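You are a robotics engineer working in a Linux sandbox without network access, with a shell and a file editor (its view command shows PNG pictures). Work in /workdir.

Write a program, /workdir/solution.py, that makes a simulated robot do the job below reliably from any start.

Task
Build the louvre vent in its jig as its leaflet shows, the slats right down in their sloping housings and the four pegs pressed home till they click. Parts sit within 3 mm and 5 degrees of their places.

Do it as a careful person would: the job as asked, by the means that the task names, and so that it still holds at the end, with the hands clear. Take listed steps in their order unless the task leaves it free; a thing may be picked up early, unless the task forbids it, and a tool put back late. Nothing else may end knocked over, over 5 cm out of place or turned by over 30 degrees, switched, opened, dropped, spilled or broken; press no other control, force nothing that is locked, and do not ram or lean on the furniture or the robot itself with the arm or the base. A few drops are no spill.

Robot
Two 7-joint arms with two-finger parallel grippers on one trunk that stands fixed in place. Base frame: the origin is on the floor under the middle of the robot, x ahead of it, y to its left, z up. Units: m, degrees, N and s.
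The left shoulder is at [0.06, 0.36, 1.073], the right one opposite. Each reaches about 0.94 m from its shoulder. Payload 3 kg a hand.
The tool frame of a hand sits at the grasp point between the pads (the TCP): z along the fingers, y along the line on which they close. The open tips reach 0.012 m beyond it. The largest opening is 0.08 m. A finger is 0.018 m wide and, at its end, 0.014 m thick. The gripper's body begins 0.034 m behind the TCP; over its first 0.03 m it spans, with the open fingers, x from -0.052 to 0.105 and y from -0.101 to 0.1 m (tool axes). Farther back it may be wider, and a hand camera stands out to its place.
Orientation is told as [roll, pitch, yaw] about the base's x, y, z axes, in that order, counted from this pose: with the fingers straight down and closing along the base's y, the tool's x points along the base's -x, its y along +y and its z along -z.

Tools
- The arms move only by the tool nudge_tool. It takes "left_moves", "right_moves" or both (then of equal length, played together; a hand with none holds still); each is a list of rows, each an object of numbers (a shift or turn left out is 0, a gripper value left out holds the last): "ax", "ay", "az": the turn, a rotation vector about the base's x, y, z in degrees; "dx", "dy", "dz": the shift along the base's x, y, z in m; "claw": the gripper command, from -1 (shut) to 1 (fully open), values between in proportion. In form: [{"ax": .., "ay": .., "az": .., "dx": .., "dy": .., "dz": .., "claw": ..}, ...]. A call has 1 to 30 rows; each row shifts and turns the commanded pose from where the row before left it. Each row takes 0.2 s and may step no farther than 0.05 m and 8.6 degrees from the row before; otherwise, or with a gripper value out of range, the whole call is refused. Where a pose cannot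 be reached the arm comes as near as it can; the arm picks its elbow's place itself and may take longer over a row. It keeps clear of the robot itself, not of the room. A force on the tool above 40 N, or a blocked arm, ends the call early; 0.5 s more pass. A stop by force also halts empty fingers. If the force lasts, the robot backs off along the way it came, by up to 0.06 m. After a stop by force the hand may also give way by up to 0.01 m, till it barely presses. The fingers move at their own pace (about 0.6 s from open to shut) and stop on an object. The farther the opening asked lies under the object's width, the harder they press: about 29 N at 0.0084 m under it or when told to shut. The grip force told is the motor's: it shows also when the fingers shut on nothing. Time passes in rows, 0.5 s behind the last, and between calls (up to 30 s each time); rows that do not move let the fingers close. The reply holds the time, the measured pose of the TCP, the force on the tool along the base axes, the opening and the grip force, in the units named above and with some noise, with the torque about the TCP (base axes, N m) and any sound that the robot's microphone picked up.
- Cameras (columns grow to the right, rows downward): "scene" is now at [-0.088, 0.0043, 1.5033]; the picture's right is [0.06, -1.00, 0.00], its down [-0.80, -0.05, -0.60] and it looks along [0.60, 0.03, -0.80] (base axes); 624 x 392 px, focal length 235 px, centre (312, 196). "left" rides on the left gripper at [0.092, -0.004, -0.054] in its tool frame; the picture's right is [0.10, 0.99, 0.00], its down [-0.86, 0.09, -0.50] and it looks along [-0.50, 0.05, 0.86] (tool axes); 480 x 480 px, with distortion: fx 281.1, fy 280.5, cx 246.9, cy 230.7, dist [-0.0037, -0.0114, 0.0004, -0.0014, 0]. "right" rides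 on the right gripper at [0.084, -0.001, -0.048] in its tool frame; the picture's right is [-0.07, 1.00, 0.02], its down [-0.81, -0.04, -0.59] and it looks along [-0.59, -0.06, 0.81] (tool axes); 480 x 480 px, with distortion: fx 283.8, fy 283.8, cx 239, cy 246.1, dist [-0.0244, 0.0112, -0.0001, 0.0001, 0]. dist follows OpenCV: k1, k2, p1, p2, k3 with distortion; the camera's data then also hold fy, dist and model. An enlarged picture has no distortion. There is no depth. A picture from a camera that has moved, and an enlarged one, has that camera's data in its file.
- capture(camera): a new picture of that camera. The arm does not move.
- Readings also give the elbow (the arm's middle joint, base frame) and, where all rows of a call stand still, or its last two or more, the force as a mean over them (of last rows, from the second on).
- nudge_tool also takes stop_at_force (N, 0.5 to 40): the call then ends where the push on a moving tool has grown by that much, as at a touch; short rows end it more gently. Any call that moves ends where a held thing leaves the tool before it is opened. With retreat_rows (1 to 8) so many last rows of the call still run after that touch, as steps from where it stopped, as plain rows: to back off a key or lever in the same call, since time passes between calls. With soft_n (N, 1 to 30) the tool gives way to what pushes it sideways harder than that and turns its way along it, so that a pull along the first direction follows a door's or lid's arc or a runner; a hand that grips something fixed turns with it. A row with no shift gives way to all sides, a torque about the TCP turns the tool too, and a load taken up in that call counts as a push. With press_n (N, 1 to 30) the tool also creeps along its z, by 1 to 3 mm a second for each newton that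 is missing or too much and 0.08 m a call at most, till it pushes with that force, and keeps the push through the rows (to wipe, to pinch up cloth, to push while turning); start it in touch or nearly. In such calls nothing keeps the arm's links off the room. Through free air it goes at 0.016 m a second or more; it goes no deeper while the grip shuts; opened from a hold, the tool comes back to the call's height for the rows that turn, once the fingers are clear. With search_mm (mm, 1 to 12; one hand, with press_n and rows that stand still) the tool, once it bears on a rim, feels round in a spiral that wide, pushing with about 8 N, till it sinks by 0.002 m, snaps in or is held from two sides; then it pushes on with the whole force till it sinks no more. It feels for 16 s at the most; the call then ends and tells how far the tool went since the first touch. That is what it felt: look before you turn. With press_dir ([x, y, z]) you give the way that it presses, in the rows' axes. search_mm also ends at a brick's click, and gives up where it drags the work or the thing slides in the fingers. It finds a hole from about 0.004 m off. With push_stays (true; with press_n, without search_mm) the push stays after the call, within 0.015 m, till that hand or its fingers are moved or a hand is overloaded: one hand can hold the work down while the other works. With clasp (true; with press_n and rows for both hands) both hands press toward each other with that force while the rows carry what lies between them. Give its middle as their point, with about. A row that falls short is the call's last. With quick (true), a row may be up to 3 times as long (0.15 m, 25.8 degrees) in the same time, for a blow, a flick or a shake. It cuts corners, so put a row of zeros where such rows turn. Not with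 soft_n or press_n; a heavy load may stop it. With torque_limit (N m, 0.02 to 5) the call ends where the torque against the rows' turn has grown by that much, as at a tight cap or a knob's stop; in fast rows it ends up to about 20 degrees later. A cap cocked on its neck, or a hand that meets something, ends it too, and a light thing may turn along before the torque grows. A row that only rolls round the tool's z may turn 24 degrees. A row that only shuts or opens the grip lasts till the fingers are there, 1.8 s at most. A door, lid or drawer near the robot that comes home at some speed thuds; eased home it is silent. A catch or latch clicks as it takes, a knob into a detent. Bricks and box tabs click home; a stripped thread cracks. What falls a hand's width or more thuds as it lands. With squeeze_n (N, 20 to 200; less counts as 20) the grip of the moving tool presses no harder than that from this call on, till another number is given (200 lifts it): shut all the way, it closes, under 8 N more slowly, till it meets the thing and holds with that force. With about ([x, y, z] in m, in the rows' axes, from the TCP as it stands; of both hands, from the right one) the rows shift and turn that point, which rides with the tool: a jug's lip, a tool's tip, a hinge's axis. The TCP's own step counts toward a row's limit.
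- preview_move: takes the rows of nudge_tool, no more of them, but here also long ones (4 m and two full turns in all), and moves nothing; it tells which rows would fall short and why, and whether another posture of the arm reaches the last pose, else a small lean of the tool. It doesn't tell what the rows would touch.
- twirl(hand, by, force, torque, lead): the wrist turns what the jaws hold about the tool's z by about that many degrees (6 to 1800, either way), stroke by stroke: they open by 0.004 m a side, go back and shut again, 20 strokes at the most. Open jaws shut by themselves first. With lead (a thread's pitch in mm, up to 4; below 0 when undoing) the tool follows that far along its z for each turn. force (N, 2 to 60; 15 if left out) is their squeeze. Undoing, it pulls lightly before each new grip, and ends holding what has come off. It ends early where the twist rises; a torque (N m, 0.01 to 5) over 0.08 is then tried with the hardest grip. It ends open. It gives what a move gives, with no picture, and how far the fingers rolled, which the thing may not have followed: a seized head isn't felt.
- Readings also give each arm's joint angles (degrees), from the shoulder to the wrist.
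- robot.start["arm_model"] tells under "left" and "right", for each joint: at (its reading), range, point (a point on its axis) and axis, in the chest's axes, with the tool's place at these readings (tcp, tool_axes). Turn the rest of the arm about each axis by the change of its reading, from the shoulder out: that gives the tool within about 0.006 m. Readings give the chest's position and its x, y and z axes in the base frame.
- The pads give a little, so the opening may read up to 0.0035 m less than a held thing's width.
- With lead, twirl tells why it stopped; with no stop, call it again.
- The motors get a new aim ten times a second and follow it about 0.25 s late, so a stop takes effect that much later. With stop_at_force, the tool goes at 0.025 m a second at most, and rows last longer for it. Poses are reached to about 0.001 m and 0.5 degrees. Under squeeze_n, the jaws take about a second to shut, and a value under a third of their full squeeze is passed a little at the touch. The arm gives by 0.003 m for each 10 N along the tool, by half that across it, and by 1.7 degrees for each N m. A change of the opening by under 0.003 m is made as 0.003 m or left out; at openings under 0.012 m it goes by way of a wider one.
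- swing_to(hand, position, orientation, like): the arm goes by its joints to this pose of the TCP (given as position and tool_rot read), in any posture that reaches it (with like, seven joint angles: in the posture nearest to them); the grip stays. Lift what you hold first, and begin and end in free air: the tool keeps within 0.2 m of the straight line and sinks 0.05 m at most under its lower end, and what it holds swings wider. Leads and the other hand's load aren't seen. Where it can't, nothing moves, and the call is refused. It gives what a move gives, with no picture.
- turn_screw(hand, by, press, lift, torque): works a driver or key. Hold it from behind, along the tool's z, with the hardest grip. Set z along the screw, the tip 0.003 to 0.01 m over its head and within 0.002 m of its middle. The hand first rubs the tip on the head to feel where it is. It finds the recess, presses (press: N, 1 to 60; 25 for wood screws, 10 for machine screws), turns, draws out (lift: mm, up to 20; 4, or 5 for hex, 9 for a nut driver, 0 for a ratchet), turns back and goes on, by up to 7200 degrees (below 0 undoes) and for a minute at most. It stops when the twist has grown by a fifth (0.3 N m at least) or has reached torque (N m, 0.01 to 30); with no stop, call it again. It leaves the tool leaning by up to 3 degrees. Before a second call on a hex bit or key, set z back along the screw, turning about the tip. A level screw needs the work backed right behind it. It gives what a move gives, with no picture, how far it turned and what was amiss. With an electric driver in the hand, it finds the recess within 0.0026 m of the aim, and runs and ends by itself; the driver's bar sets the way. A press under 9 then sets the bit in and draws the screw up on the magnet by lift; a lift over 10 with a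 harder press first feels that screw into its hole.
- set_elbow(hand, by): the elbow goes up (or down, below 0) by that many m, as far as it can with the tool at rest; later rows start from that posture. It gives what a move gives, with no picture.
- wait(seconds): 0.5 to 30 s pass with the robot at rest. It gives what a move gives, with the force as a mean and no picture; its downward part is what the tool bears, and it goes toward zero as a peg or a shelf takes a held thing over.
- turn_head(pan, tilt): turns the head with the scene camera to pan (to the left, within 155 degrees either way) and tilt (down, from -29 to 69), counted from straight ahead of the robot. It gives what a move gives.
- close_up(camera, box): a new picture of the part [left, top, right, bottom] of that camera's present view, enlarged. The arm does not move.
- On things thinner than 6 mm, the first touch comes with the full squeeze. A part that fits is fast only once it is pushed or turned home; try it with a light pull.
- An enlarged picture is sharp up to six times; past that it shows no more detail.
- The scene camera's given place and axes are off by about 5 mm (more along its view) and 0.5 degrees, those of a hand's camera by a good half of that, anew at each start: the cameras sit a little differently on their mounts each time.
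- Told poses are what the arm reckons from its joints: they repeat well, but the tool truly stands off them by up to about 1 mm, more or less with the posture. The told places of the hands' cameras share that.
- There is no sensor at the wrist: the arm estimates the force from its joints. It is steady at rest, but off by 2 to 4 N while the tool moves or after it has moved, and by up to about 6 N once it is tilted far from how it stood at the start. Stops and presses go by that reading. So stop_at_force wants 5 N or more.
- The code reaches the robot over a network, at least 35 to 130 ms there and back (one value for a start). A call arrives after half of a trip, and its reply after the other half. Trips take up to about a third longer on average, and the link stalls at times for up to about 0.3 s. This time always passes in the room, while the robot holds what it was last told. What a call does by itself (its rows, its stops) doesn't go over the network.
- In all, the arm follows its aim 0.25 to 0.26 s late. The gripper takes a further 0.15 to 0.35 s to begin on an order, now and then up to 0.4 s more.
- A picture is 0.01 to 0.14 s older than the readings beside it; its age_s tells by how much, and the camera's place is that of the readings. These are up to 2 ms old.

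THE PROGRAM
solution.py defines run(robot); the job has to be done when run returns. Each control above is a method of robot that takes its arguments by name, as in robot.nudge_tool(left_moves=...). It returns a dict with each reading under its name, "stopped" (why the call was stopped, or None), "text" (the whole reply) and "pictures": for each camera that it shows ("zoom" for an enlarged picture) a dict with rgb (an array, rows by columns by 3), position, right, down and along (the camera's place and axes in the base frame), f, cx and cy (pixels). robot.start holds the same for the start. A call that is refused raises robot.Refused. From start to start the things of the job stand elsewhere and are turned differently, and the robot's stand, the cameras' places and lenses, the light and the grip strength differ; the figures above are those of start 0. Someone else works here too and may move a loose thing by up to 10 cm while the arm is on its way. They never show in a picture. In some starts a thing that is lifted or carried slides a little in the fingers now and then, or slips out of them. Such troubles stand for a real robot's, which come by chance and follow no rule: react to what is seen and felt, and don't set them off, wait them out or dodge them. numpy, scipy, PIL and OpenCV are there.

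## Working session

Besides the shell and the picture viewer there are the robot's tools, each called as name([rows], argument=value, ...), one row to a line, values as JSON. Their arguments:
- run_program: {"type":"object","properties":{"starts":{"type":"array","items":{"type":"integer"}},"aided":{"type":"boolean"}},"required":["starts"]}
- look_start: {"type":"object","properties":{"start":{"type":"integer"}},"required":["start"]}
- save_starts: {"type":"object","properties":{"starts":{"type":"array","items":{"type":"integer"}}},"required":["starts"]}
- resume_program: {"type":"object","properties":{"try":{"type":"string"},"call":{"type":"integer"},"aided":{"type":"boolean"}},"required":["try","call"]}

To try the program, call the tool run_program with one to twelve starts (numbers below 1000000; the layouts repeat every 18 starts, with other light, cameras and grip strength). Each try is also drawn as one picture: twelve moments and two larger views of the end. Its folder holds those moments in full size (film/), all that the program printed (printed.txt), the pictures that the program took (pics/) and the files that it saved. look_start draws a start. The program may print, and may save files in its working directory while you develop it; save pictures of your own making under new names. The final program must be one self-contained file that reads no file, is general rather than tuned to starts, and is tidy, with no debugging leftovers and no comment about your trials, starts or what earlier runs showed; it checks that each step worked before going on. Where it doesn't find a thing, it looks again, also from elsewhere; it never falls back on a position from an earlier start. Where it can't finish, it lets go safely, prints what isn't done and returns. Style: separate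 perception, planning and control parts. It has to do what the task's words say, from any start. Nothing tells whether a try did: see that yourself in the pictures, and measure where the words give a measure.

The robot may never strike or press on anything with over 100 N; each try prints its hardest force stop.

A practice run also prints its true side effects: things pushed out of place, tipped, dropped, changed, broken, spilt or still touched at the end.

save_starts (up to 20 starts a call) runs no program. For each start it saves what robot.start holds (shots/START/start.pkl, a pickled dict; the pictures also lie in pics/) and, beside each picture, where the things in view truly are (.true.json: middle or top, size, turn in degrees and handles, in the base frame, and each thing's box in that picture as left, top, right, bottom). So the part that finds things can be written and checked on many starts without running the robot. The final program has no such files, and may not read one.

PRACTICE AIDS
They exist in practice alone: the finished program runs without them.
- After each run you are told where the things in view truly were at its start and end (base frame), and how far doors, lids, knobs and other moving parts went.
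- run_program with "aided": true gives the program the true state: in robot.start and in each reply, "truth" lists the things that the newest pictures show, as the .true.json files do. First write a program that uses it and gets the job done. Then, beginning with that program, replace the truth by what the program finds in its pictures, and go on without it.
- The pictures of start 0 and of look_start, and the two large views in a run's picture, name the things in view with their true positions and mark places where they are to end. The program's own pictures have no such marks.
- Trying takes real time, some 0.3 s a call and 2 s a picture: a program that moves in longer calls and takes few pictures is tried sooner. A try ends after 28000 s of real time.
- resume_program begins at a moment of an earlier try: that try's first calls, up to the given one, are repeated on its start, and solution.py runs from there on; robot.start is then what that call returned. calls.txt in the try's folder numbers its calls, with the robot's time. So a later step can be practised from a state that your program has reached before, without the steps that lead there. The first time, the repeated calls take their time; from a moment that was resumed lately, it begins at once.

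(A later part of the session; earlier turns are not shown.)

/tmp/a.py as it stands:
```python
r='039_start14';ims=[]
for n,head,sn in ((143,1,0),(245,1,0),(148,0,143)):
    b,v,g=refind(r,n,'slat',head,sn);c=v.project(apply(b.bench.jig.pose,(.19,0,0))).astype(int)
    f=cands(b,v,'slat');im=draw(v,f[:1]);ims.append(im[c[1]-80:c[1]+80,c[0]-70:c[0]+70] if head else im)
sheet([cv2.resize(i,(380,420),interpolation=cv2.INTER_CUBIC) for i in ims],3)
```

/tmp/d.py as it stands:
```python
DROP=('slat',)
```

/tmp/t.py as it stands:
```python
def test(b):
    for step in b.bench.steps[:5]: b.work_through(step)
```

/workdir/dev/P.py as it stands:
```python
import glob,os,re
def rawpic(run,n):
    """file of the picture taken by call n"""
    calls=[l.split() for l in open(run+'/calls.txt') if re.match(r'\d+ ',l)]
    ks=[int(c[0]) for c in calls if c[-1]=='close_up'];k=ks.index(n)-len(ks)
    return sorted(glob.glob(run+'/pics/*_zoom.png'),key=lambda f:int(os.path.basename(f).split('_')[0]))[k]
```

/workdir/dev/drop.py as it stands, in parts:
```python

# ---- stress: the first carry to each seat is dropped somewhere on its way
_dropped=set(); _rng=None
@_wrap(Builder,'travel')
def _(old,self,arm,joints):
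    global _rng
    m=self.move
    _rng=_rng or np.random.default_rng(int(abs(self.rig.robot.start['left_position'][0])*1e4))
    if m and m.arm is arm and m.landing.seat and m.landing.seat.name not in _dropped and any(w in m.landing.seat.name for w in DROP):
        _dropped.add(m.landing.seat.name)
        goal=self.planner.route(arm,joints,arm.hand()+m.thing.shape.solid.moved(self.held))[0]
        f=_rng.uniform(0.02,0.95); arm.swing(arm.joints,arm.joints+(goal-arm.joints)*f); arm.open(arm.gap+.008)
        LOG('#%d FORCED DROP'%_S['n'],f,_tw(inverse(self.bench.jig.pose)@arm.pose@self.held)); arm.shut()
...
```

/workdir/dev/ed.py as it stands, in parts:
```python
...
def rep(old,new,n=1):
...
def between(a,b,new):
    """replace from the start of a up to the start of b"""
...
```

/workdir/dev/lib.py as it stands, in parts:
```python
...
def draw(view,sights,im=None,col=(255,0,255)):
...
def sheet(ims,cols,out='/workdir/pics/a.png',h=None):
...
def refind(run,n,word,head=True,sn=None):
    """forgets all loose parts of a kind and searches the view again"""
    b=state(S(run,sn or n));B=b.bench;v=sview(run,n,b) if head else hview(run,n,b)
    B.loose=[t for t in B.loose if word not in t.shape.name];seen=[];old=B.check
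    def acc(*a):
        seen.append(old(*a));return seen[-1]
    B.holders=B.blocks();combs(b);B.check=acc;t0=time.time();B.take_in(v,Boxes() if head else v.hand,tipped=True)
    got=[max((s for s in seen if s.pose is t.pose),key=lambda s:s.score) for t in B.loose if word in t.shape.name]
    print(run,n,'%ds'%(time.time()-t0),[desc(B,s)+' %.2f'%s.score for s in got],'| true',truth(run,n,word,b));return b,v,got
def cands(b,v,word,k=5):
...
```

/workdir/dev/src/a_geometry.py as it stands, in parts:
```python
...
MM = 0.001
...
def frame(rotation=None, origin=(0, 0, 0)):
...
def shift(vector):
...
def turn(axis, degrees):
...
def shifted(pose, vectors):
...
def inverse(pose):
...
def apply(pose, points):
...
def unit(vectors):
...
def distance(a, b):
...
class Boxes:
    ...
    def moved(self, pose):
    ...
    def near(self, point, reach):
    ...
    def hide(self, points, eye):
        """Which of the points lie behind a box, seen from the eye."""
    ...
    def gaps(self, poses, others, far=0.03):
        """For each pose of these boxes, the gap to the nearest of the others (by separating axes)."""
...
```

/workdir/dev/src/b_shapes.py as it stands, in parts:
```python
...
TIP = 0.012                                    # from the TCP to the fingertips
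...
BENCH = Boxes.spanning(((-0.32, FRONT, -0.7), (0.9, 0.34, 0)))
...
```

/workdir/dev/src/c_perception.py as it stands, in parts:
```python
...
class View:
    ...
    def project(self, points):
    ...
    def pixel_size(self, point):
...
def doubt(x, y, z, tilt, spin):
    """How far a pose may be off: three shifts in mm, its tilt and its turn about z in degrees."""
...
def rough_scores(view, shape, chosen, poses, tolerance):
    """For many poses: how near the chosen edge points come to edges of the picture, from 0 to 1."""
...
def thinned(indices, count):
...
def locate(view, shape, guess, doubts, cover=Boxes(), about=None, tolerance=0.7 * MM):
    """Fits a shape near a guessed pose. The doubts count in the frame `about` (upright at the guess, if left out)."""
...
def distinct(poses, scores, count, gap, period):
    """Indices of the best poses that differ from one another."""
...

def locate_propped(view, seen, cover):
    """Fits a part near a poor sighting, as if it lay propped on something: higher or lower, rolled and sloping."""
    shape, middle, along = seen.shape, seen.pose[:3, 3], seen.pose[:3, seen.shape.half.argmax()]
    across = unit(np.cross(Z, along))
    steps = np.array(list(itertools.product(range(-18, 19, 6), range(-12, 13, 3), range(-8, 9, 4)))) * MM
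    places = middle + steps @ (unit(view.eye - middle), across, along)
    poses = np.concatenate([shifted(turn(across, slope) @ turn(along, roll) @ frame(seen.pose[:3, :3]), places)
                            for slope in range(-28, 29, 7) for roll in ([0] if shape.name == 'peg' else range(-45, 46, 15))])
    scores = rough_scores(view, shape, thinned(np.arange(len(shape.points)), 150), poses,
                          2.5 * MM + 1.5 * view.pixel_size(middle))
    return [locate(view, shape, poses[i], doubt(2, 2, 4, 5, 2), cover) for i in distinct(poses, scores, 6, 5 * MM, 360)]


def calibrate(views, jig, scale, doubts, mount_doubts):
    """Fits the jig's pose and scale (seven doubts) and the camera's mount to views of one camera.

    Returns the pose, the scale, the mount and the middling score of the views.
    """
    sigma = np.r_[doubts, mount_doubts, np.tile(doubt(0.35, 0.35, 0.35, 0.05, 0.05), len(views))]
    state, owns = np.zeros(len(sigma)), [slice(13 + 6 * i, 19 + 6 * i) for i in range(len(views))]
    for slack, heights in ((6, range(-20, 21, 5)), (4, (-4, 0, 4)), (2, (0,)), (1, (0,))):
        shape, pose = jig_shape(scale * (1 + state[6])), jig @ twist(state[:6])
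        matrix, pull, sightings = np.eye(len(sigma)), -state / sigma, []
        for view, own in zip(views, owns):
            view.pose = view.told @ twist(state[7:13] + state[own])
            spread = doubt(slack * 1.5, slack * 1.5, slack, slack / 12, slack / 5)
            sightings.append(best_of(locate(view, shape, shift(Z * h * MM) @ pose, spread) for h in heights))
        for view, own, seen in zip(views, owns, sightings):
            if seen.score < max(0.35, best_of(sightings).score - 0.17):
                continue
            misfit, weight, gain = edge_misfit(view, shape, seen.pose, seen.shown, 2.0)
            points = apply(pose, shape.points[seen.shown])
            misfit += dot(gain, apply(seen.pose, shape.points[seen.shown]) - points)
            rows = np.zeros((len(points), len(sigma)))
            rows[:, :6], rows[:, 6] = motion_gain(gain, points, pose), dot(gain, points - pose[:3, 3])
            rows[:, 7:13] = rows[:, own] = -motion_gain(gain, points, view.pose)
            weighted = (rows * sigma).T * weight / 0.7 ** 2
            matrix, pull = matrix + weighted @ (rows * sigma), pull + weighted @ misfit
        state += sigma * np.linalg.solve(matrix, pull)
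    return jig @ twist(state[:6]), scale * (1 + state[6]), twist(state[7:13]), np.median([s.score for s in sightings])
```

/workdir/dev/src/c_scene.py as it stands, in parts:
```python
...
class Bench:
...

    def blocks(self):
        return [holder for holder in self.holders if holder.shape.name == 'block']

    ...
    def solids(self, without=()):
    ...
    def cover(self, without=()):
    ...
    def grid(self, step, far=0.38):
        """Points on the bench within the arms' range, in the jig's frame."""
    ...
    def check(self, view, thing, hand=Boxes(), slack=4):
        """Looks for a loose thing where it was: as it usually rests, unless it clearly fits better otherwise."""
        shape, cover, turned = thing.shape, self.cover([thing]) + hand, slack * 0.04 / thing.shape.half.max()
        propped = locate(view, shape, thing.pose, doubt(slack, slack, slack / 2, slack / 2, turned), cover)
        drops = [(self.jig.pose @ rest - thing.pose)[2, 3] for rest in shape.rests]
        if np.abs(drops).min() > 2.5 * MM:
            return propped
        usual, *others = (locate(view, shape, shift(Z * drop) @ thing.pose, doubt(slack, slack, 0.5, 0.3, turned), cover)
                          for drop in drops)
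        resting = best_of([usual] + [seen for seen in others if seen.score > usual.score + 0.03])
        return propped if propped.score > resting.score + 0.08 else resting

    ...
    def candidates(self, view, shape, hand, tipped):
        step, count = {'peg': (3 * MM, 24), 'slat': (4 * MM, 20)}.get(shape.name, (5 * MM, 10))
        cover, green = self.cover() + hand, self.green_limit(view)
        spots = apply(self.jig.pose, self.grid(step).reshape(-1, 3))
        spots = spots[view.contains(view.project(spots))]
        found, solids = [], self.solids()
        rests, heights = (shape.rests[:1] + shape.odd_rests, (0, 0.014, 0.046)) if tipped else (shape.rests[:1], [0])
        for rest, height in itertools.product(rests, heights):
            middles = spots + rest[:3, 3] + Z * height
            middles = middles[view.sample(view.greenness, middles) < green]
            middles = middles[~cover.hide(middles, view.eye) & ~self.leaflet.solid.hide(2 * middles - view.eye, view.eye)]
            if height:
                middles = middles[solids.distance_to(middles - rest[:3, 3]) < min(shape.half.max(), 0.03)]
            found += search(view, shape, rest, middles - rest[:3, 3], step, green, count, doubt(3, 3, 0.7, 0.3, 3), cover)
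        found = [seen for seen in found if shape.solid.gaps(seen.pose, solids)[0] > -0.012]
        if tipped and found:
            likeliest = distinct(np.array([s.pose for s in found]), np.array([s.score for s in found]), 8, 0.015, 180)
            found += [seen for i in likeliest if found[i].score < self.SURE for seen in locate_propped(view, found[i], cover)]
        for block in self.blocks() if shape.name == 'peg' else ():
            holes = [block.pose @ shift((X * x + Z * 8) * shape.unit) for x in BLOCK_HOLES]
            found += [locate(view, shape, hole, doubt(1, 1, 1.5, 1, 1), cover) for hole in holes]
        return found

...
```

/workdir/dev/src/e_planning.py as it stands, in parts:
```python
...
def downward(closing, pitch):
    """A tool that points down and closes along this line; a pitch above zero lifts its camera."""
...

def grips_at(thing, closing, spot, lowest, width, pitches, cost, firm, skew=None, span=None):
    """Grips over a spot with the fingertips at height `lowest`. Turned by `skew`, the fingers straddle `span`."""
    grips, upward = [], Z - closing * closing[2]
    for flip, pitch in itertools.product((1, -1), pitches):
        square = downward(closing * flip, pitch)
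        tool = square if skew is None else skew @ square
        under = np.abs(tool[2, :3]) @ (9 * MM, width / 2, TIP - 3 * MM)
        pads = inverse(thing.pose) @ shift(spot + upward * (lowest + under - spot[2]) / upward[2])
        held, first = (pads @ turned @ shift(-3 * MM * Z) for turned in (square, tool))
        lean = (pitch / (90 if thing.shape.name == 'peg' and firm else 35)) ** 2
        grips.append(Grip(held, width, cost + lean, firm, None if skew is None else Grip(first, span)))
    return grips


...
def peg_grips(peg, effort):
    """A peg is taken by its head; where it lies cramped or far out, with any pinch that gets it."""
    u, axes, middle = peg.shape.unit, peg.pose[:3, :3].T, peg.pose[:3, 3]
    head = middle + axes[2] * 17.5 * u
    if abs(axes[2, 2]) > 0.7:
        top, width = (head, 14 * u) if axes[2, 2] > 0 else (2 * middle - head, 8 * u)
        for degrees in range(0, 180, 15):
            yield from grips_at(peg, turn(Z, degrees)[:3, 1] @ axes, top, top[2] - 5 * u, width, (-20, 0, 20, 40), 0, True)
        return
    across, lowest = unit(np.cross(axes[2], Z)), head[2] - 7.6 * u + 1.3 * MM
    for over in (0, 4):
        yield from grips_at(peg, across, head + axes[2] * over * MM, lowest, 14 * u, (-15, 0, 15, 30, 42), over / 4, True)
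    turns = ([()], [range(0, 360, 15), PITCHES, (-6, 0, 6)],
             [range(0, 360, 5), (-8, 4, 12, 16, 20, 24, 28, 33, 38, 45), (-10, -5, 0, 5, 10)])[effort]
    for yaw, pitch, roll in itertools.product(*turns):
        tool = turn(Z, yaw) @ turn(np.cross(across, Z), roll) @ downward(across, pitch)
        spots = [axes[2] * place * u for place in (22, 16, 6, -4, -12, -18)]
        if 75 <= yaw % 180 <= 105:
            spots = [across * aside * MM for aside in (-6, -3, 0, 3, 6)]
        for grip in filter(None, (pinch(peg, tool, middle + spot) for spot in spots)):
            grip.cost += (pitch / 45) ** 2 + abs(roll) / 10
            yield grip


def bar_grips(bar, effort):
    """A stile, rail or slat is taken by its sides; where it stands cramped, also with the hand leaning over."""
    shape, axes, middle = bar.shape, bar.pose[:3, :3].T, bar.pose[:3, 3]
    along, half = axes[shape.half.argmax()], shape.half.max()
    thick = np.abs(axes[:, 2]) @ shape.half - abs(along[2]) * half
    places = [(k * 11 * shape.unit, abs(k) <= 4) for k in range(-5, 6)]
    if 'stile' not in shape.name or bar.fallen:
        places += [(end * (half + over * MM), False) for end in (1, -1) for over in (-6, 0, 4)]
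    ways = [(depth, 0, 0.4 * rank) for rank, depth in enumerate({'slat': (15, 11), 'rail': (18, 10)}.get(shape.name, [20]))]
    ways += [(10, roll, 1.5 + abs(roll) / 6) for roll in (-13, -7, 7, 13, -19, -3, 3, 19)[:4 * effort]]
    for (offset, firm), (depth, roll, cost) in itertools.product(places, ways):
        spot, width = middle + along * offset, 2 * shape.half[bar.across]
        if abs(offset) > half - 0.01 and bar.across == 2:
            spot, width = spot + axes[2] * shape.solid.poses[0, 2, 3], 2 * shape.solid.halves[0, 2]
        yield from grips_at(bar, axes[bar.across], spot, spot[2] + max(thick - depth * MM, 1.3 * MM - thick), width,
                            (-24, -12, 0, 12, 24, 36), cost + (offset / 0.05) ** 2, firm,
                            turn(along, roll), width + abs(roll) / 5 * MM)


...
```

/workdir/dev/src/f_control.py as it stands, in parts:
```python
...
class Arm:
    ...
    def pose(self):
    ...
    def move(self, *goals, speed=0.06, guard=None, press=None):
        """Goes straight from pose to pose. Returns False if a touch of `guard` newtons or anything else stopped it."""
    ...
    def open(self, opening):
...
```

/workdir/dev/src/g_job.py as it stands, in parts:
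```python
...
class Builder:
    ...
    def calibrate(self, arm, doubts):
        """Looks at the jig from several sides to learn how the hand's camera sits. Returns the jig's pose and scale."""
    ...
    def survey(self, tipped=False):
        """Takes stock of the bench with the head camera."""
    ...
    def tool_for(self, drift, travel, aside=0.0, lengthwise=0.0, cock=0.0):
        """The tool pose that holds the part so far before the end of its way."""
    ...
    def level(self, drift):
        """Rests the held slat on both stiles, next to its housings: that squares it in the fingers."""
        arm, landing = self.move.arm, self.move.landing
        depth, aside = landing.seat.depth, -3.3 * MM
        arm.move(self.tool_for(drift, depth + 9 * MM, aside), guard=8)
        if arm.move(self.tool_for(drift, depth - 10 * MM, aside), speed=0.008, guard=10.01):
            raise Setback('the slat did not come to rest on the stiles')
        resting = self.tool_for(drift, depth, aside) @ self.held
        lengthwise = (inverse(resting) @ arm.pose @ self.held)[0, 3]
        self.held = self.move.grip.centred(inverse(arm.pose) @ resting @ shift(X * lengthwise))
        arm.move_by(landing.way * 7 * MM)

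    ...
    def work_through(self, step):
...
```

```bash
cd /workdir/dev && python3 - <<'E'
from ed import *
between("def locate_propped(","def calibrate(views",'''def locate_propped(view, seen, cover, props):
    """Fits a part near a poor sighting, as if it lay on one of the props: higher or lower, rolled and sloping."""
    shape, middle, along = seen.shape, seen.pose[:3, 3], seen.pose[:3, seen.shape.half.argmax()]
    across, rolls = unit(np.cross(Z, along)), [0] if shape.name == 'peg' else range(-45, 46, 15)
    steps = np.array(list(itertools.product(range(-24, 25, 4), range(-12, 13, 3), range(-12, 13, 4)))) * MM
    places = middle + steps @ (unit(view.eye - middle), across, along)
    poses = np.concatenate([shifted(turn(across, slope) @ turn(along, roll) @ frame(seen.pose[:3, :3]), places)
                            for slope in range(-28, 29, 7) for roll in rolls])
    poses = poses[np.abs(shape.core.gaps(poses, props.near(middle, 0.13), 6 * MM) - 2 * MM) < 3.5 * MM]
    edges = np.flatnonzero(~cover.hide(apply(seen.pose, shape.points) + unit(view.eye - middle) * 0.015, view.eye))
    if not (len(poses) and len(edges)):
        return []
    scores = rough_scores(view, shape, thinned(edges, 150), poses, 2.5 * MM + 1.5 * view.pixel_size(middle))
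    return [locate(view, shape, poses[i], doubt(2, 2, 0.7, 2, 3), cover) for i in distinct(poses, scores, 8, 5 * MM, 360)]


''')
rep("found, solids = [], self.solids()","found, solids, top = [], self.solids(), BENCH.moved(self.jig.pose)")
rep("""            found += [seen for i in likeliest if found[i].score < self.SURE for seen in locate_propped(view, found[i], cover)]
""","""            found += [seen for i in likeliest for seen in locate_propped(view, found[i], cover, solids + top)]
""")
rep("self.grid(step).reshape(-1, 3))","self.grid(step, 0.30 if tipped else 0.33).reshape(-1, 3))")
E
./R < /tmp/a.py; grep -h '"oak peg"' -A6 ../shots/[0-9]/pics/000_scene.true.json | head -12
```

```text
039_start14 143 10s ['209 26 23 t0 0.90', '215 51 23 t0 0.79', '209 94 23 t0 0.78', '186 0 15 t89 0.70'] | true ['185 0 15 t90', '209 26 23 t0', '214 51 23 t0', '209 94 23 t0']
   ['-49 109 52 t15 0.58 g0', '-26 114 38 t12 0.58 g0', '-43 114 38 t12 0.58 g0', '-41 109 52 t14 0.57 g1', '-14 119 22 t12 0.56 g-1']
039_start14 245 9s ['209 94 23 t0 0.80', '156 -20 23 t74 0.82'] | true ['186 -7 15 t64', '156 -19 22 t106', '0 50 35 t40', '209 94 23 t0']
   ['-36 114 40 t16 0.57 g2', '-46 113 40 t12 0.57 g1', '-62 110 51 t14 0.56 g2', '-49 109 51 t13 0.56 g1', '-53 109 51 t14 0.54 g2']
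039_start14 148 6s ['209 25 23 t0 0.80', '209 94 23 t0 0.81', '214 50 23 t0 0.78'] | true ['185 0 15 t90', '209 26 23 t0', '214 51 23 t0', '209 94 23 t0']
   ['185 1 18 t91 0.74 g-2', '192 71 85 t40 0.54 g4', '186 1 18 t89 0.53 g-5', '168 101 64 t16 0.52 g5', '101 112 31 t16 0.50 g0']
{"time_s": 0.0, "things": [{"name": "left stile", "centre": [0.363, 0.069, 0.738], "size": [0.022, 0.2, 0.04], "yaw": -18.0, "tilt": 0, "foot_top_z": [0.718, 0.758], "box": [276, 209, 327, 234]}, {"name": "lapped rail", "centre": [0.387, -0.118, 0.738], "size": [0.16, 0.022, 0.04], "yaw": -5.0, "tilt": 0, "foot_top_z": [0.718, 0.758], "box": [346, 197, 355, 236]}, {"name": "right stile", "centre": [0.282, 0.158, 0.738], "size": [0.022, 0.2, 0.04], "yaw": -4.0, "tilt": 0, "foot_top_z": [0.718, 0.758], "box": [246, 231, 303, 247]}, {"name": "lapped rail", "centre": [0.784, 0.027, 0.738], "size": [0.16, 0.022, 0.04], "yaw": -179.0, "tilt": 0, "foot_top_z": [0.718, 0.758], "box": [314, 131, 319, 157]}, {"name": "cedar slat", "centre": [0.781, 0.088, 0.742], "size": [0.138, 0.008, 0.037], "yaw": 7.0, "tilt": 0, "foot_top_z": [0.723, 0.76], "box": [303, 132, 306, 157]}, {"name": "cedar slat", "centre": [0.78, 0.127, 0.742], "size": [0.138, 0.008, 0.037], "yaw": 4.0, "tilt": 0, "foot_top_z": [0.723, 0.76], "box": [295, 132, 297, 157]}, {"name": "cedar slat", "centre": [0.776, 0.155, 0.742], "size": [0.138, 0.008, 0.037], "yaw": 4.0, "tilt": 0, "foot_top_z": [0.723, 0.76], "box": [288, 132, 292, 157]}, {"name": "cedar slat", "centre": [0.773, 0.198, 0.742], "size": [0.138, 0.008, 0.037], "yaw": 4.0, "tilt": 0, "foot_top_z": [0.723, 0.76], "box": [279, 132, 283, 158]}, {"name": "oak peg", "centre": [0.562, -0.076, 0.724], "size": [0.014, 0.014, 0.05], "yaw": -112.0, "tilt": 85, "foot_top_z": [0.713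, 0.734]}, {"name": "oak peg", "centre": [0.744, -0.072, 0.724], "size": [0.014, 0.014, 0.05], "yaw": -97.0, "tilt": 85, "foot_top_z": [0.713, 0.734]}, {"name": "oak peg", "centre": [0.818, -0.034, 0.724], "size": [0.014, 0.014, 0.05], "yaw": 103.0, "tilt": 85, "foot_top_z": [0.713, 0.734]}, {"name": "oak peg", "centre": [0.843, -0.099, 0.724], "size": [0.014, 0.014, 0.05], "yaw": -110.0, "tilt": 85, "foot_top_z": [0.713, 0.734]}, {"name": "louvre vent leaflet", "centre": [0.551, 0.309, 0.854], "size": [0.43, 0.197, 0.272], "yaw": 4.0, "tilt": 0, "foot_top_z": [0.718, 0.99], "box": [198, 139, 276, 226]}, {"name": "manifold leaflet", "centre": [0.537, 0.531, 0.854], "size": [0.43, 0.197, 0.272], "yaw": -176.0, "tilt": 0, "foot_top_z": [0.718, 0.99], "box": [155, 120, 197, 227]}]}
--
{"time_s": 0.0, "things": [{"name": "left stile", "centre": [0.62, -0.001, 0.736], "size": [0.023, 0.207, 0.041], "yaw": -99.0, "tilt": 0, "foot_top_z": [0.716, 0.757], "box": [345, 162, 365, 200]}, {"name": "lapped rail", "centre": [0.444, -0.05, 0.736], "size": [0.166, 0.023, 0.041], "yaw": -18.0, "tilt": 0, "foot_top_z": [0.716, 0.757], "box": [350, 195, 374, 231]}, {"name": "right stile", "centre": [0.298, 0.12, 0.736], "size": [0.023, 0.207, 0.041], "yaw": 7.0, "tilt": 0, "foot_top_z": [0.716, 0.757], "box": [280, 229, 339, 246]}, {"name": "lapped rail", "centre": [0.364, 0.121, 0.736], "size": [0.166, 0.023, 0.041], "yaw": -84.0, "tilt": 0, "foot_top_z": [0.716, 0.757], "box": [291, 213, 337, 229]}, {"name": "cedar slat", "centre": [0.787, 0.155, 0.74], "size": [0.143, 0.008, 0.038], "yaw": 9.0, "tilt": 0, "foot_top_z": [0.721, 0.759], "box": [326, 134, 330, 160]}, {"name": "cedar slat", "centre": [0.781, 0.199, 0.74], "size": [0.143, 0.008, 0.038], "yaw": 9.0, "tilt": 0, "foot_top_z": [0.721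, 0.759], "box": [317, 133, 321, 159]}, {"name": "cedar slat", "centre": [0.774, 0.243, 0.74], "size": [0.143, 0.008, 0.038], "yaw": 9.0, "tilt": 0, "foot_top_z": [0.721, 0.759], "box": [307, 133, 312, 158]}, {"name": "cedar slat", "centre": [0.767, 0.287, 0.74], "size": [0.143, 0.008, 0.038], "yaw": 9.0, "tilt": 0, "foot_top_z": [0.721, 0.759], "box": [298, 132, 303, 157]}, {"name": "oak peg", "centre": [0.703, 0.035, 0.722], "size": [0.014, 0.014, 0.052], "yaw": -23.0, "tilt": 84, "foot_top_z": [0.712, 0.732]}, {"name": "oak peg", "centre": [0.711, 0.104, 0.722], "size": [0.014, 0.014, 0.052], "yaw": -70.0, "tilt": 85, "foot_top_z": [0.711, 0.733]}, {"name": "oak peg", "centre": [0.847, 0.063, 0.722], "size": [0.014, 0.014, 0.052], "yaw": 31.0, "tilt": 84, "foot_top_z": [0.712, 0.732]}, {"name": "oak peg", "centre": [0.873, 0.132, 0.722], "size": [0.014, 0.014, 0.052], "yaw": 125.0, "tilt": 84, "foot_top_z": [0.712, 0.732]}, {"name": "louvre vent leaflet", "centre": [0.536, 0.376, 0.85], "size": [0.424, 0.194, 0.268], "yaw": 9.0, "tilt": 0, "foot_top_z": [0.716, 0.983], "box": [220, 111, 295, 222]}, {"name": "manifold leaflet", "centre": [0.502, 0.596, 0.85], "size": [0.424, 0.194, 0.268], "yaw": -171.0, "tilt": 0, "foot_top_z": [0.716, 0.983], "box": [176, 95, 227, 211]}]}
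--
{"time_s": 0.0, "things": [{"name": "left stile", "centre": [0.438, 0.181, 0.739], "size": [0.023, 0.208, 0.041], "yaw": -175.0, "tilt": 0, "foot_top_z": [0.719, 0.76], "box": [234, 202, 301, 216]}, {"name": "lapped rail", "centre": [0.398, 0.015, 0.739], "size": [0.166, 0.023, 0.041], "yaw": -176.0, "tilt": 0, "foot_top_z": [0.719, 0.76], "box": [316, 198, 325, 249]}, {"name": "right stile", "centre": [0.602, 0.052, 0.739], "size": [0.023, 0.208, 0.041], "yaw": -86.0, "tilt": 0, "foot_top_z": [0.719, 0.76], "box": [309, 152, 317, 201]}, {"name": "lapped rail", "centre": [0.354, 0.155, 0.739], "size": [0.166, 0.023, 0.041], "yaw": -87.0, "tilt": 0, "foot_top_z": [0.719, 0.76], "box": [242, 226, 300, 240]}, {"name": "cedar slat", "centre": [0.788, 0.177, 0.738], "size": [0.144, 0.008, 0.038], "yaw": 3.0, "tilt": 0, "foot_top_z": [0.719, 0.757], "box": [281, 119, 287, 152]}, {"name": "cedar slat", "centre": [0.776, 0.25, 0.743], "size": [0.144, 0.008, 0.038], "yaw": 8.0, "tilt": 0, "foot_top_z": [0.724, 0.762], "box": [262, 119, 267, 152]}, {"name": "cedar slat", "centre": [0.77, 0.294, 0.743], "size": [0.144, 0.008, 0.038], "yaw": 8.0, "tilt": 0, "foot_top_z": [0.724, 0.762], "box": [250, 120, 255, 153]}, {"name": "cedar slat", "centre": [0.764, 0.338, 0.743], "size": [0.144, 0.008, 0.038], "yaw": 8.0, "tilt": 0, "foot_top_z": [0.724, 0.762], "box": [237, 120, 244, 153]}, {"name": "oak peg", "centre": [0.737, 0.019, 0.725], "size": [0.015, 0.015, 0.052], "yaw": -128.0, "tilt": 84, "foot_top_z": [0.715, 0.734], "box": [318, 144, 330, 154]}, {"name": "oak peg", "centre": [0.749, 0.103, 0.725], "size": [0.015, 0.015, 0.052], "yaw": -123.0, "tilt": 85, "foot_top_z": [0.714, 0.736], "box": [300, 140, 306, 151]}, {"name": "oak peg", "centre": [0.901, 0.2, 0.725], "size": [0.015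, 0.015, 0.052], "yaw": -125.0, "tilt": 85, "foot_top_z": [0.714, 0.736]}, {"name": "oak peg", "centre": [0.836, 0.084, 0.725], "size": [0.015, 0.015, 0.052], "yaw": -137.0, "tilt": 85, "foot_top_z": [0.714, 0.736]}, {"name": "louvre vent leaflet", "centre": [0.534, 0.43, 0.854], "size": [0.428, 0.196, 0.271], "yaw": 8.0, "tilt": 0, "foot_top_z": [0.719, 0.989], "box": [125, 126, 235, 242]}, {"name": "manifold leaflet", "centre": [0.505, 0.651, 0.854], "size": [0.428, 0.196, 0.271], "yaw": -172.0, "tilt": 0, "foot_top_z": [0.719, 0.989], "box": [75, 101, 130, 239]}]}
--
{"time_s": 0.0, "things": [{"name": "left stile", "centre": [0.485, 0.095, 0.733], "size": [0.022, 0.201, 0.04], "yaw": -71.0, "tilt": 0, "foot_top_z": [0.713, 0.753], "box": [363, 198, 371, 245]}, {"name": "lapped rail", "centre": [0.45, 0.202, 0.733], "size": [0.161, 0.022, 0.04], "yaw": -102.0, "tilt": 0, "foot_top_z": [0.713, 0.753], "box": [318, 200, 357, 228]}, {"name": "right stile", "centre": [0.311, 0.325, 0.733], "size": [0.022, 0.201, 0.04], "yaw": 10.0, "tilt": 0, "foot_top_z": [0.713, 0.753], "box": [264, 220, 318, 243]}, {"name": "lapped rail", "centre": [0.65, 0.154, 0.734], "size": [0.161, 0.022, 0.04], "yaw": -122.0, "tilt": 1, "foot_top_z": [0.713, 0.755], "box": [353, 169, 382, 198]}, {"name": "cedar slat", "centre": [0.812, 0.319, 0.737], "size": [0.139, 0.008, 0.037], "yaw": 11.0, "tilt": 0, "foot_top_z": [0.718, 0.755], "box": [340, 139, 348, 163]}, {"name": "cedar slat", "centre": [0.803, 0.377, 0.737], "size": [0.139, 0.008, 0.037], "yaw": 13.0, "tilt": 0, "foot_top_z": [0.718, 0.755], "box": [328, 137, 336, 161]}, {"name": "cedar slat", "centre": [0.795, 0.403, 0.737], "size": [0.139, 0.008, 0.037], "yaw": 11.0, "tilt": 0, "foot_top_z": [0.718, 0.755], "box": [322, 136, 330, 160]},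 {"name": "cedar slat", "centre": [0.79, 0.428, 0.737], "size": [0.139, 0.008, 0.037], "yaw": 12.0, "tilt": 0, "foot_top_z": [0.718, 0.755], "box": [317, 135, 325, 159]}, {"name": "oak peg", "centre": [0.776, 0.194, 0.719], "size": [0.014, 0.014, 0.05], "yaw": -71.0, "tilt": 85, "foot_top_z": [0.708, 0.729]}, {"name": "oak peg", "centre": [0.723, 0.285, 0.719], "size": [0.014, 0.014, 0.05], "yaw": 5.0, "tilt": 85, "foot_top_z": [0.708, 0.729]}, {"name": "oak peg", "centre": [0.881, 0.186, 0.719], "size": [0.014, 0.014, 0.05], "yaw": -99.0, "tilt": 85, "foot_top_z": [0.708, 0.729]}, {"name": "oak peg", "centre": [0.887, 0.307, 0.719], "size": [0.014, 0.014, 0.05], "yaw": 153.0, "tilt": 85, "foot_top_z": [0.708, 0.729]}, {"name": "louvre vent leaflet", "centre": [0.551, 0.525, 0.836], "size": [0.391, 0.179, 0.247], "yaw": 11.0, "tilt": 0, "foot_top_z": [0.713, 0.96], "box": [236, 119, 310, 214]}]}
--
{"time_s": 0.0, "things": [{"name": "left stile", "centre": [0.378, 0.127, 0.738], "size": [0.021, 0.195, 0.039], "yaw": -9.0, "tilt": 0, "foot_top_z": [0.719, 0.758], "box": [292, 205, 352, 237]}, {"name": "lapped rail", "centre": [0.448, -0.069, 0.738], "size": [0.156, 0.021, 0.039], "yaw": 174.0, "tilt": 0, "foot_top_z": [0.719, 0.758], "box": [378, 193, 398, 238]}, {"name": "right stile", "centre": [0.279, 0.167, 0.738], "size": [0.021, 0.195, 0.039], "yaw": -166.0, "tilt": 0, "foot_top_z": [0.719, 0.758], "box": [265, 237, 333, 252]}, {"name": "lapped rail", "centre": [0.446, 0.05, 0.738], "size": [0.156, 0.021, 0.039], "yaw": 90.0, "tilt": 0, "foot_top_z": [0.719, 0.758], "box": [326, 196, 376, 218]}, {"name": "cedar slat", "centre": [0.784, 0.06, 0.737], "size": [0.135, 0.008, 0.036], "yaw": -1.0, "tilt": 0, "foot_top_z": [0.719, 0.755], "box": [361, 123, 370, 153]}, {"name":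 "cedar slat", "centre": [0.782, 0.122, 0.742], "size": [0.135, 0.008, 0.036], "yaw": -2.0, "tilt": 0, "foot_top_z": [0.724, 0.76], "box": [345, 119, 355, 149]}, {"name": "cedar slat", "centre": [0.783, 0.164, 0.742], "size": [0.135, 0.008, 0.036], "yaw": -2.0, "tilt": 0, "foot_top_z": [0.724, 0.76], "box": [334, 117, 345, 146]}, {"name": "cedar slat", "centre": [0.781, 0.191, 0.742], "size": [0.135, 0.008, 0.036], "yaw": -1.0, "tilt": 0, "foot_top_z": [0.724, 0.76], "box": [327, 116, 338, 145]}, {"name": "oak peg", "centre": [0.615, -0.068, 0.724], "size": [0.014, 0.014, 0.049], "yaw": -38.0, "tilt": 85, "foot_top_z": [0.714, 0.735], "box": [390, 174, 397, 185]}, {"name": "oak peg", "centre": [0.721, 0.01, 0.745], "size": [0.014, 0.014, 0.049], "yaw": 127.0, "tilt": 0, "foot_top_z": [0.721, 0.769]}, {"name": "oak peg", "centre": [0.696, -0.081, 0.724], "size": [0.014, 0.014, 0.049], "yaw": -56.0, "tilt": 85, "foot_top_z": [0.714, 0.735], "box": [398, 159, 402, 169]}, {"name": "oak peg", "centre": [0.816, -0.024, 0.724], "size": [0.014, 0.014, 0.049], "yaw": -141.0, "tilt": 85, "foot_top_z": [0.714, 0.735]}, {"name": "louvre vent leaflet", "centre": [0.572, 0.338, 0.853], "size": [0.424, 0.194, 0.268], "yaw": -2.0, "tilt": 0, "foot_top_z": [0.719, 0.987], "box": [218, 114, 322, 219]}, {"name": "manifold leaflet", "centre": [0.579, 0.56, 0.853], "size": [0.424, 0.194, 0.268], "yaw": 178.0, "tilt": 0, "foot_top_z": [0.719, 0.987], "box": [169, 89, 231, 190]}]}
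--
{"time_s": 0.0, "things": [{"name": "left stile", "centre": [0.393, 0.102, 0.746], "size": [0.022, 0.202, 0.04], "yaw": 9.0, "tilt": 0, "foot_top_z": [0.726, 0.767], "box": [241, 216, 310, 239]}, {"name": "lapped rail", "centre": [0.504, -0.048, 0.746], "size": [0.162, 0.022, 0.04], "yaw": 21.0, "tilt": 0, "foot_top_z": [0.726, 0.767], "box": [312, 174, 339, 218]}, {"name": "right stile", "centre": [0.323, 0.043, 0.746], "size": [0.022, 0.202, 0.04], "yaw": -165.0, "tilt": 0, "foot_top_z": [0.726, 0.767], "box": [258, 235, 330, 263]}, {"name": "lapped rail", "centre": [0.669, -0.044, 0.747], "size": [0.162, 0.022, 0.04], "yaw": -52.0, "tilt": 1, "foot_top_z": [0.726, 0.769], "box": [302, 145, 342, 173]}, {"name": "cedar slat", "centre": [0.778, 0.117, 0.75], "size": [0.14, 0.008, 0.037], "yaw": 7.0, "tilt": 0, "foot_top_z": [0.731, 0.769], "box": [275, 123, 281, 155]}, {"name": "cedar slat", "centre": [0.773, 0.161, 0.75], "size": [0.14, 0.008, 0.037], "yaw": 7.0, "tilt": 0, "foot_top_z": [0.731, 0.769], "box": [264, 124, 269, 156]}, {"name": "cedar slat", "centre": [0.767, 0.204, 0.75], "size": [0.14, 0.008, 0.037], "yaw": 7.0, "tilt": 0, "foot_top_z": [0.731, 0.769], "box": [253, 125, 257, 157]}, {"name": "cedar slat", "centre": [0.761, 0.247, 0.75], "size": [0.14, 0.008, 0.037], "yaw": 7.0, "tilt": 0, "foot_top_z": [0.731, 0.769], "box": [241, 126, 245, 159]}, {"name": "oak peg", "centre": [0.756, -0.029, 0.732], "size": [0.014, 0.014, 0.051], "yaw": 160.0, "tilt": 85, "foot_top_z": [0.721, 0.743], "box": [311, 144, 324, 148]}, {"name": "oak peg", "centre": [0.835, -0.009, 0.732], "size": [0.014, 0.014, 0.051], "yaw": 166.0, "tilt": 84, "foot_top_z": [0.723, 0.742]}, {"name": "oak peg", "centre": [0.849, 0.029, 0.732], "size": [0.014, 0.014, 0.051], "yaw": 4.0, "tilt":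 84, "foot_top_z": [0.723, 0.742]}, {"name": "oak peg", "centre": [0.882, 0.14, 0.732], "size": [0.014, 0.014, 0.051], "yaw": -98.0, "tilt": 84, "foot_top_z": [0.723, 0.742], "box": [268, 122, 281, 127]}, {"name": "louvre vent leaflet", "centre": [0.541, 0.344, 0.861], "size": [0.426, 0.195, 0.269], "yaw": 8.0, "tilt": 0, "foot_top_z": [0.726, 0.995], "box": [139, 123, 236, 254]}, {"name": "manifold leaflet", "centre": [0.503, 0.562, 0.861], "size": [0.426, 0.195, 0.269], "yaw": -173.0, "tilt": 0, "foot_top_z": [0.726, 0.995], "box": [80, 149, 120, 267]}]}
--
```

```bash
cd /workdir/dev && ./RS 029_start14 122 <(cat drop.py /tmp/d.py /tmp/t.py; cat <<'E'
def test(b):
    b.survey()
    for step in b.bench.steps[:5]: b.work_through(step)
E
)
```

```text
2448 ../solution.py
call 122
```

resume_program(try="029_start14", call=122, aided=true)

```text
start 14: the program ran to its end; ended at 1545 s after 671 calls; force stops 0; side effects: none; picture: runs/040_start14/film.png
truly, at the start (base frame, m): left stile middle [0.318, 0.177, 0.731], turned 12.0 degrees; lapped rail middle [0.476, -0.06, 0.731], turned -23.0 degrees; right stile middle [0.467, 0.102, 0.731], turned 172.0 degrees; lapped rail middle [0.702, -0.007, 0.731], turned -95.0 degrees; cedar slat middle [0.801, 0.084, 0.734], turned -6.0 degrees; cedar slat middle [0.803, 0.127, 0.734], turned -4.0 degrees; cedar slat middle [0.81, 0.152, 0.734], turned -3.0 degrees; cedar slat middle [0.807, 0.196, 0.734], turned -3.0 degrees; oak peg middle [0.622, -0.044, 0.716], turned -11.0 degrees; oak peg middle [0.792, -0.043, 0.716], turned 167.0 degrees; oak peg middle [0.747, -0.064, 0.716], turned 167.0 degrees; oak peg middle [0.855, -0.038, 0.716], turned -161.0 degrees; louvre vent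 leaflet middle [0.623, 0.327, 0.838], turned -4.0 degrees; brass bathroom bolt middle [0.935, -0.035, 0.732], turned -3.0 degrees; manifold leaflet middle [0.617, 0.554, 0.838], turned 177.0 degrees; silver tubular latch middle [1.025, -0.044, 0.733], turned -3.0 degrees
truly, at the end (base frame, m): left stile middle [0.524, 0.117, 0.743], turned -3.0 degrees; lapped rail middle [0.476, -0.06, 0.731], turned -23.0 degrees; right stile middle [0.663, 0.109, 0.743], turned -3.0 degrees; lapped rail middle [0.38, 0.09, 0.731], turned -98.0 degrees; cedar slat middle [0.597, 0.163, 0.745], turned -3.0 degrees; cedar slat middle [0.804, 0.138, 0.727], turned -3.0 degrees; cedar slat middle [0.592, 0.097, 0.745], turned 177.0 degrees; cedar slat middle [0.594, 0.13, 0.745], turned -3.0 degrees; oak peg middle [0.622, -0.045, 0.716], turned -81.0 degrees; oak peg middle [0.792, -0.043, 0.716], turned 167.0 degrees; oak peg middle [0.747, -0.064, 0.716], turned 167.0 degrees; oak peg middle [0.855, -0.038, 0.716], turned -161.0 degrees; louvre vent leaflet middle [0.623, 0.329, 0.838], turned -4.0 degrees; manifold leaflet middle [0.617, 0.554, 0.838], turned 177.0 degrees
Setback: forced drop.
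Setback: the slat is not where it was seen.
Setback: forced drop.
Setback: the slat did not come to rest on the stiles.
Setback: forced drop.
Setback: the slat 2 still stands 5.1 mm proud.
Setback: the fingers did not get the slat.
Setback: the fingers did not get the slat.
Setback: the slat is not where it was seen.
Setback: the slat is not where it was seen.
Setback: the slat is not where it was seen.
Setback: the slat is not where it was seen.
Setback: the slat is not where it was seen.
Setback: the slat is not where it was seen.
Setback: there is no way to bring a part to the slat 1.
Stopped the slat 1 could not be fitted
left 7
```

```bash
cd /workdir && W=130 dev/L 14 | grep -v -E 'level|sight|inspect|forced'
```

```text
/workdir/runs/040_start14
#130 take_in 2s missing {'peg': 1 'comb': 1}
#130 PLAN 2s left slat [0.21 -0.02] -> slat 4 cost 1.26 grip [1 0 17] w8 s0 tilts [12 41] rise 8
 #140 take 0.75 [0.1 0.3 -0.2 0 0.3 -0.1] gap 7.6
#142 FORCED DROP 0.27 [180.4 -20.3 94.8 3.3 -7.9 176.8]
#152 take_in 25s missing {'slat': 2 'peg': 1 'comb': 1}
#155 take_in 11s missing {'slat': 2 'comb': 1}
#161 take_in 4s missing {'slat': 1 'comb': 1}
#166 take_in 7s missing {'slat': 1 'comb': 1}
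#171 take_in 7s missing {'slat': 1 'comb': 1}
#174 take_in 3s missing {'comb': 1}
#174 PLAN 1s right slat [-0.33 -0.03] -> [-0.26 -0.22] cost 5.11 grip [73 -33 0] w37 s0 tilts [46 90] rise 0
 #181 take 0.28 [0 0 0 0 0 0] gap 79.9
#181 SETBACK the slat is not where it was seen
#188 take_in 9s missing {'slat': 1 'comb': 1}
#191 take_in 5s missing {'slat': 1 'comb': 1}
#196 take_in 6s missing {'comb': 1}
#196 PLAN 2s right slat [0.18 0.01] -> [-0.26 -0.22] cost 4.65 grip [67 12 0] w37 s0 tilts [24 90] rise 0
 #208 take 0.74 [-0.2 1.4 -0.2 0 0.2 0.5] gap 36.4
   #217 nudge_tool row 6 (right hand): F changed by as much as was asked; the  []
   #222 swing off [44 -2 2 148 7 48 14] [36 -2 10 148 7 48 14]
#224 take_in 4s missing {'comb': 1}
#224 PLAN 2s right slat [-0.26 -0.22] -> slat 4 cost 1.06 grip [11 0 16] w8 s0 tilts [0 40] rise 8
 #233 take 0.71 [-5.5 -0.4 5.1 0 0.1 0.2] gap 7.2
slat 4 felt -0.2 seen 2.4
#276 PLAN 2s left slat [0.21 0.09] -> slat 3 cost 5.87 grip [11 0 21] w8 s12 tilts [1 40] rise 13
 #289 take 0.74 [-0.1 0.1 0 0 0.3 -0.1] gap 7.2
#291 FORCED DROP 0.51 [104.4 16.1 82.3 -5.5 40.8 -174.7]
#301 take_in 9s missing {'comb': 1}
#301 PLAN 1s right slat [0.14 0] -> [-0.26 -0.22] cost 4.05 grip [61 11 0] w37 s0 tilts [24 90] rise 0
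 #310 take 0.83 [-2.1 0.5 -0.4 -0.1 -0.8 0] gap 36.4
   #319 nudge_tool row 7 (right hand): F changed by as much as was asked; the  []
   #324 swing off [44 -2 2 148 7 48 14] [37 -2 9 148 7 48 14]
#326 take_in 4s missing {'comb': 1}
#326 PLAN 2s right slat [-0.26 -0.22] -> slat 3 cost 1.51 grip [11 0 16] w8 s0 tilts [0 40] rise 18
 #335 take 0.61 [-3.7 0 4.1 0 0.7 0.1] gap 7.2
   #351 nudge_tool row 5 (right hand): F changed by as much as was asked; the  []
#357 SETBACK the slat did not come to rest on the stiles
#374 take_in 0s missing {'comb': 1}
#374 PLAN 2s left slat [-0.21 -0.09] -> slat 3 cost 1.44 grip [0 0 16] w8 s0 tilts [0 40] rise 18
 #384 take 0.88 [-0.4 0.2 0 0 0 0.1] gap 7.6
slat 3 felt -0.4 seen 0.5
#416 PLAN 3s left slat [0.22 0.05] -> [-0.24 -0.11] cost 7.35 grip [-72 0 24] w8 s0 tilts [27 24] rise 0
 #426 take 0.77 [-0.1 0.5 0 0 -0.1 -0.1] gap 7.2
#435 PLAN 1s left slat [-0.24 -0.11] -> slat 2 cost 0.81 grip [0 0 16] w8 s0 tilts [0 40] rise 8
 #445 take 0.88 [2.2 0.1 -0.2 0 0.1 0.6] gap 7.6
#447 FORCED DROP 0.02 [-237.7 -107.9 88.7 0.7 0 91.3]
#456 take_in 7s missing {'slat': 1 'comb': 1}
#460 take_in 5s missing {'comb': 1}
#460 PLAN 1s right slat [-0.24 -0.11] -> slat 2 cost 0.93 grip [0 0 16] w8 s0 tilts [1 40] rise 8
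 #469 take 0.8 [-5.9 -0.6 4.9 0 0 0] gap 7.2
   #490 swing off [-8 52 45 113 19 8 -177] [-10 54 46 113 13 8 -172]
slat 2 felt 0.1 seen 5.1
#501 SETBACK the slat 2 still stands 5.1 mm proud
#509 take_in 0s missing {'comb': 1}
slat 2 felt -0.1 seen 1
#521 PLAN 1s left rail [0.12 -0.11] -> [-0.16 -0.01] cost 0.47 grip [-22 0 14] w22 s0 tilts [0 0] rise 0
 #530 take 0.95 [-0.1 0 0 0 -0.1 0] gap 22
   #536 nudge_tool row 7 (left hand): F changed by as much as was asked; the c []
#538 PLAN 0s right slat [0.2 0.03] -> [-0.26 -0.22] cost 5.1 grip [74 25 0] w37 s0 tilts [30 90] rise 0
 #548 take 0.82 [-8.1 -6.3 -1.1 0.5 0.5 -0.2] gap 51.5
#548 SETBACK the fingers did not get the slat
#556 take_in 8s missing {'slat': 1 'comb': 1}
#560 take_in 4s missing {'comb': 1}
#560 PLAN 0s right slat [0.21 0.04] -> [-0.26 -0.22] cost 9.89 grip [71 25 0] w37 s0 tilts [31 90] rise 0
 #569 take 0.68 [0 -1.2 0.1 1.6 -0.1 -1.4] gap 51.5
#569 SETBACK the fingers did not get the slat
#577 take_in 7s missing {'slat': 1 'comb': 1}
#581 take_in 5s missing {'slat': 1 'comb': 1}
#587 take_in 5s missing {'slat': 1 'comb': 1}
#592 take_in 6s missing {'comb': 1}
#592 PLAN 1s right slat [-0.32 -0.12] -> [-0.24 -0.13] cost 5.45 grip [0 19 0] w37 s19 tilts [28 0] rise 0
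 #598 take 0.15 [0 0 0 0 0 0] gap 79.6
#598 SETBACK the slat is not where it was seen
#606 take_in 14s missing {'slat': 1 'comb': 1}
#609 take_in 4s missing {'slat': 1 'comb': 1}
#614 take_in 5s missing {'slat': 1 'comb': 1}
#619 take_in 5s missing {'comb': 1}
#619 PLAN 1s right slat [-0.31 -0.11] -> [-0.14 0.01] cost 5.56 grip [0 21 0] w37 s12 tilts [28 0] rise 0
 #625 take 0.17 [0 0 0 0 0 0] gap 79.6
#625 SETBACK the slat is not where it was seen
#632 take_in 8s missing {'slat': 1 'comb': 1}
#635 take_in 4s missing {'slat': 1 'comb': 1}
#640 take_in 4s missing {'comb': 1}
#640 PLAN 0s right slat [0.1 0.1] -> [-0.26 -0.22] cost 4.43 grip [-83 20 0] w37 s0 tilts [38 90] rise 0
 #649 take 0.15 [0 0 0 0 0 0] gap 79.6
#649 SETBACK the slat is not where it was seen
#656 take_in 7s missing {'slat': 1 'comb': 1}
#659 take_in 5s missing {'slat': 1 'comb': 1}
#664 take_in 5s missing {'comb': 1}
#664 PLAN 0s right slat [0.11 0.09] -> [-0.26 -0.22] cost 2.93 grip [-57 20 0] w37 s0 tilts [30 90] rise 0
 #673 take 0.17 [0 0 0 0 0 0] gap 79.6
#673 SETBACK the slat is not where it was seen
#680 take_in 8s missing {'slat': 1 'comb': 1}
#683 take_in 5s missing {'slat': 1 'comb': 1}
#688 take_in 5s missing {'slat': 1 'comb': 1}
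#693 take_in 6s missing {'comb': 1}
#693 PLAN 1s right slat [-0.31 -0.11] -> [-0.14 -0.05] cost 6.67 grip [0 21 0] w37 s12 tilts [28 0] rise 0
 #699 take 0.22 [0 0 0 0 0 0] gap 79.6
#699 SETBACK the slat is not where it was seen
#706 take_in 7s missing {'slat': 1 'comb': 1}
#709 take_in 5s missing {'slat': 1 'comb': 1}
#714 take_in 6s missing {'slat': 1 'comb': 1}
#719 take_in 6s missing {'slat': 1 'comb': 1}
   #722 swing off [9 5 0 109 8 80 4] [0 5 9 109 8 80 5]
#726 take_in 7s missing {'slat': 1 'comb': 1}
#729 take_in 4s missing {'comb': 1}
#729 PLAN 0s right slat [-0.33 -0.03] -> slat 1 cost 5.29 grip [25 0 24] w8 s13 tilts [34 40] rise 3
 #737 take 0.2 [0 0 0 0 0 0] gap 79.6
#737 SETBACK the slat is not where it was seen
#744 take_in 9s missing {'slat': 1 'comb': 1}
#747 take_in 5s missing {'slat': 1 'comb': 1}
#752 take_in 5s missing {'slat': 1 'comb': 1}
#757 take_in 7s missing {'slat': 1 'comb': 1}
#762 take_in 7s missing {'slat': 1 'comb': 1}
#765 take_in 3s missing {'comb': 1}
   #766 swing off [51 6 -3 138 8 65 9] [43 6 5 139 8 64 10]
#768 take_in 3s missing {'slat': 1 'comb': 1}
#772 take_in 5s missing {'slat': 1 'comb': 1}
#777 take_in 5s missing {'slat': 1 'comb': 1}
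#782 take_in 6s missing {'slat': 1 'comb': 1}
   #784 swing off [9 7 6 106 9 81 10] [2 7 13 106 8 81 11]
#787 take_in 7s missing {'slat': 1 'comb': 1}
#790 take_in 4s missing {'slat': 1 'comb': 1}
#793 take_in 4s missing {'comb': 1}
#793 SETBACK there is no way to bring a part to the slat 1
```

```bash
cd /workdir/dev && python3 - <<'E'
from ed import *
between("def grips_at(","        held, first =",'''def grips_at(thing, closing, spot, depth, width, pitches, cost, firm, skew=None, span=None):
    """Grips with the fingertips `depth` below a spot. Turned by `skew`, the fingers straddle `span`."""
    grips, upward = [], unit(Z - closing * closing[2])
    for flip, pitch in itertools.product((1, -1), pitches):
        square = downward(closing * flip, pitch)
        tool = square if skew is None else skew @ square
        under = np.abs(upward @ tool[:3, :3]) @ (9 * MM, width / 2, TIP - 3 * MM)
        pads = inverse(thing.pose) @ shift(spot + upward * (under - depth))
''')
rep("top, top[2] - 5 * u, width","top, 5 * u, width")
rep("across, lowest = unit(np.cross(axes[2], Z)), head[2] - 7.6 * u + 1.3 * MM","across, depth = unit(np.cross(axes[2], Z)), 7.6 * u - 1.3 * MM")
rep("over * MM, lowest, 14 * u","over * MM, depth, 14 * u")
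rep("    thick = np.abs(axes[:, 2]) @ shape.half - abs(along[2]) * half\n","    thick = shape.half.sum() - half - shape.half[bar.across]\n")
rep("spot, spot[2] + max(thick - depth * MM, 1.3 * MM - thick), width,","spot, min(depth * MM - thick, thick - 1.3 * MM), width,")
rep("        arm.move(self.tool_for(drift, depth + 9 * MM, aside), guard=8)","        arm.move(self.tool_for(drift, depth + 14 * MM, aside), guard=8)")
rep('''            return propped
        usual,''','''            return propped
        if min((distance(comb.pose, thing.pose) for comb in self.holding('comb')), default=0) > 0.11:
            drops = drops[-1:]
        usual,''')
rep('''    def blocks(self):
        return [holder for holder in self.holders if holder.shape.name == 'block']''','''    def holding(self, name):
        return [holder for holder in self.holders if holder.shape.name == name]''')
rep("self.blocks()","self.holding('block')",2)
s=open('lib.py').read()
s=s.replace("B.blocks()","B.holding('block')")
open('lib.py','w').write(s)
E
./T 040_start14 slat 520 600; cat > /tmp/a.py <<'E'
r='040_start14';ims=[]
for n,head,sn in ((577,1,592),(581,0,592),(587,0,592)):
    b,v,g=refind(r,n,'slat',head,sn);c=v.project(apply(b.bench.jig.pose,(.21,.03,0))).astype(int)
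    f=g or cands(b,v,'slat',3);im=draw(v,f[:1]);ims.append(im[c[1]-80:c[1]+80,c[0]-70:c[0]+70] if head else im)
sheet([cv2.resize(i,(400,420),interpolation=cv2.INTER_CUBIC) for i in ims],3)
E
./R < /tmp/a.py
```

```text
040_start14 577 9s [] | true ['1 50 35 t40', '209 36 16 t63', '0 -15 35 t40', '0 17 35 t140']
   ['167 35 17 t96 0.57 g0', '-31 114 38 t19 0.56 g3', '156 33 26 t83 0.56 g-1']
040_start14 581 6s ['210 35 17 t118 0.77'] | true ['1 50 35 t40', '209 36 16 t63', '0 -15 35 t40', '0 17 35 t140']
040_start14 587 6s ['209 34 17 t62 0.83'] | true ['1 50 35 t40', '209 36 16 t63', '0 -15 35 t40', '0 17 35 t140']
```

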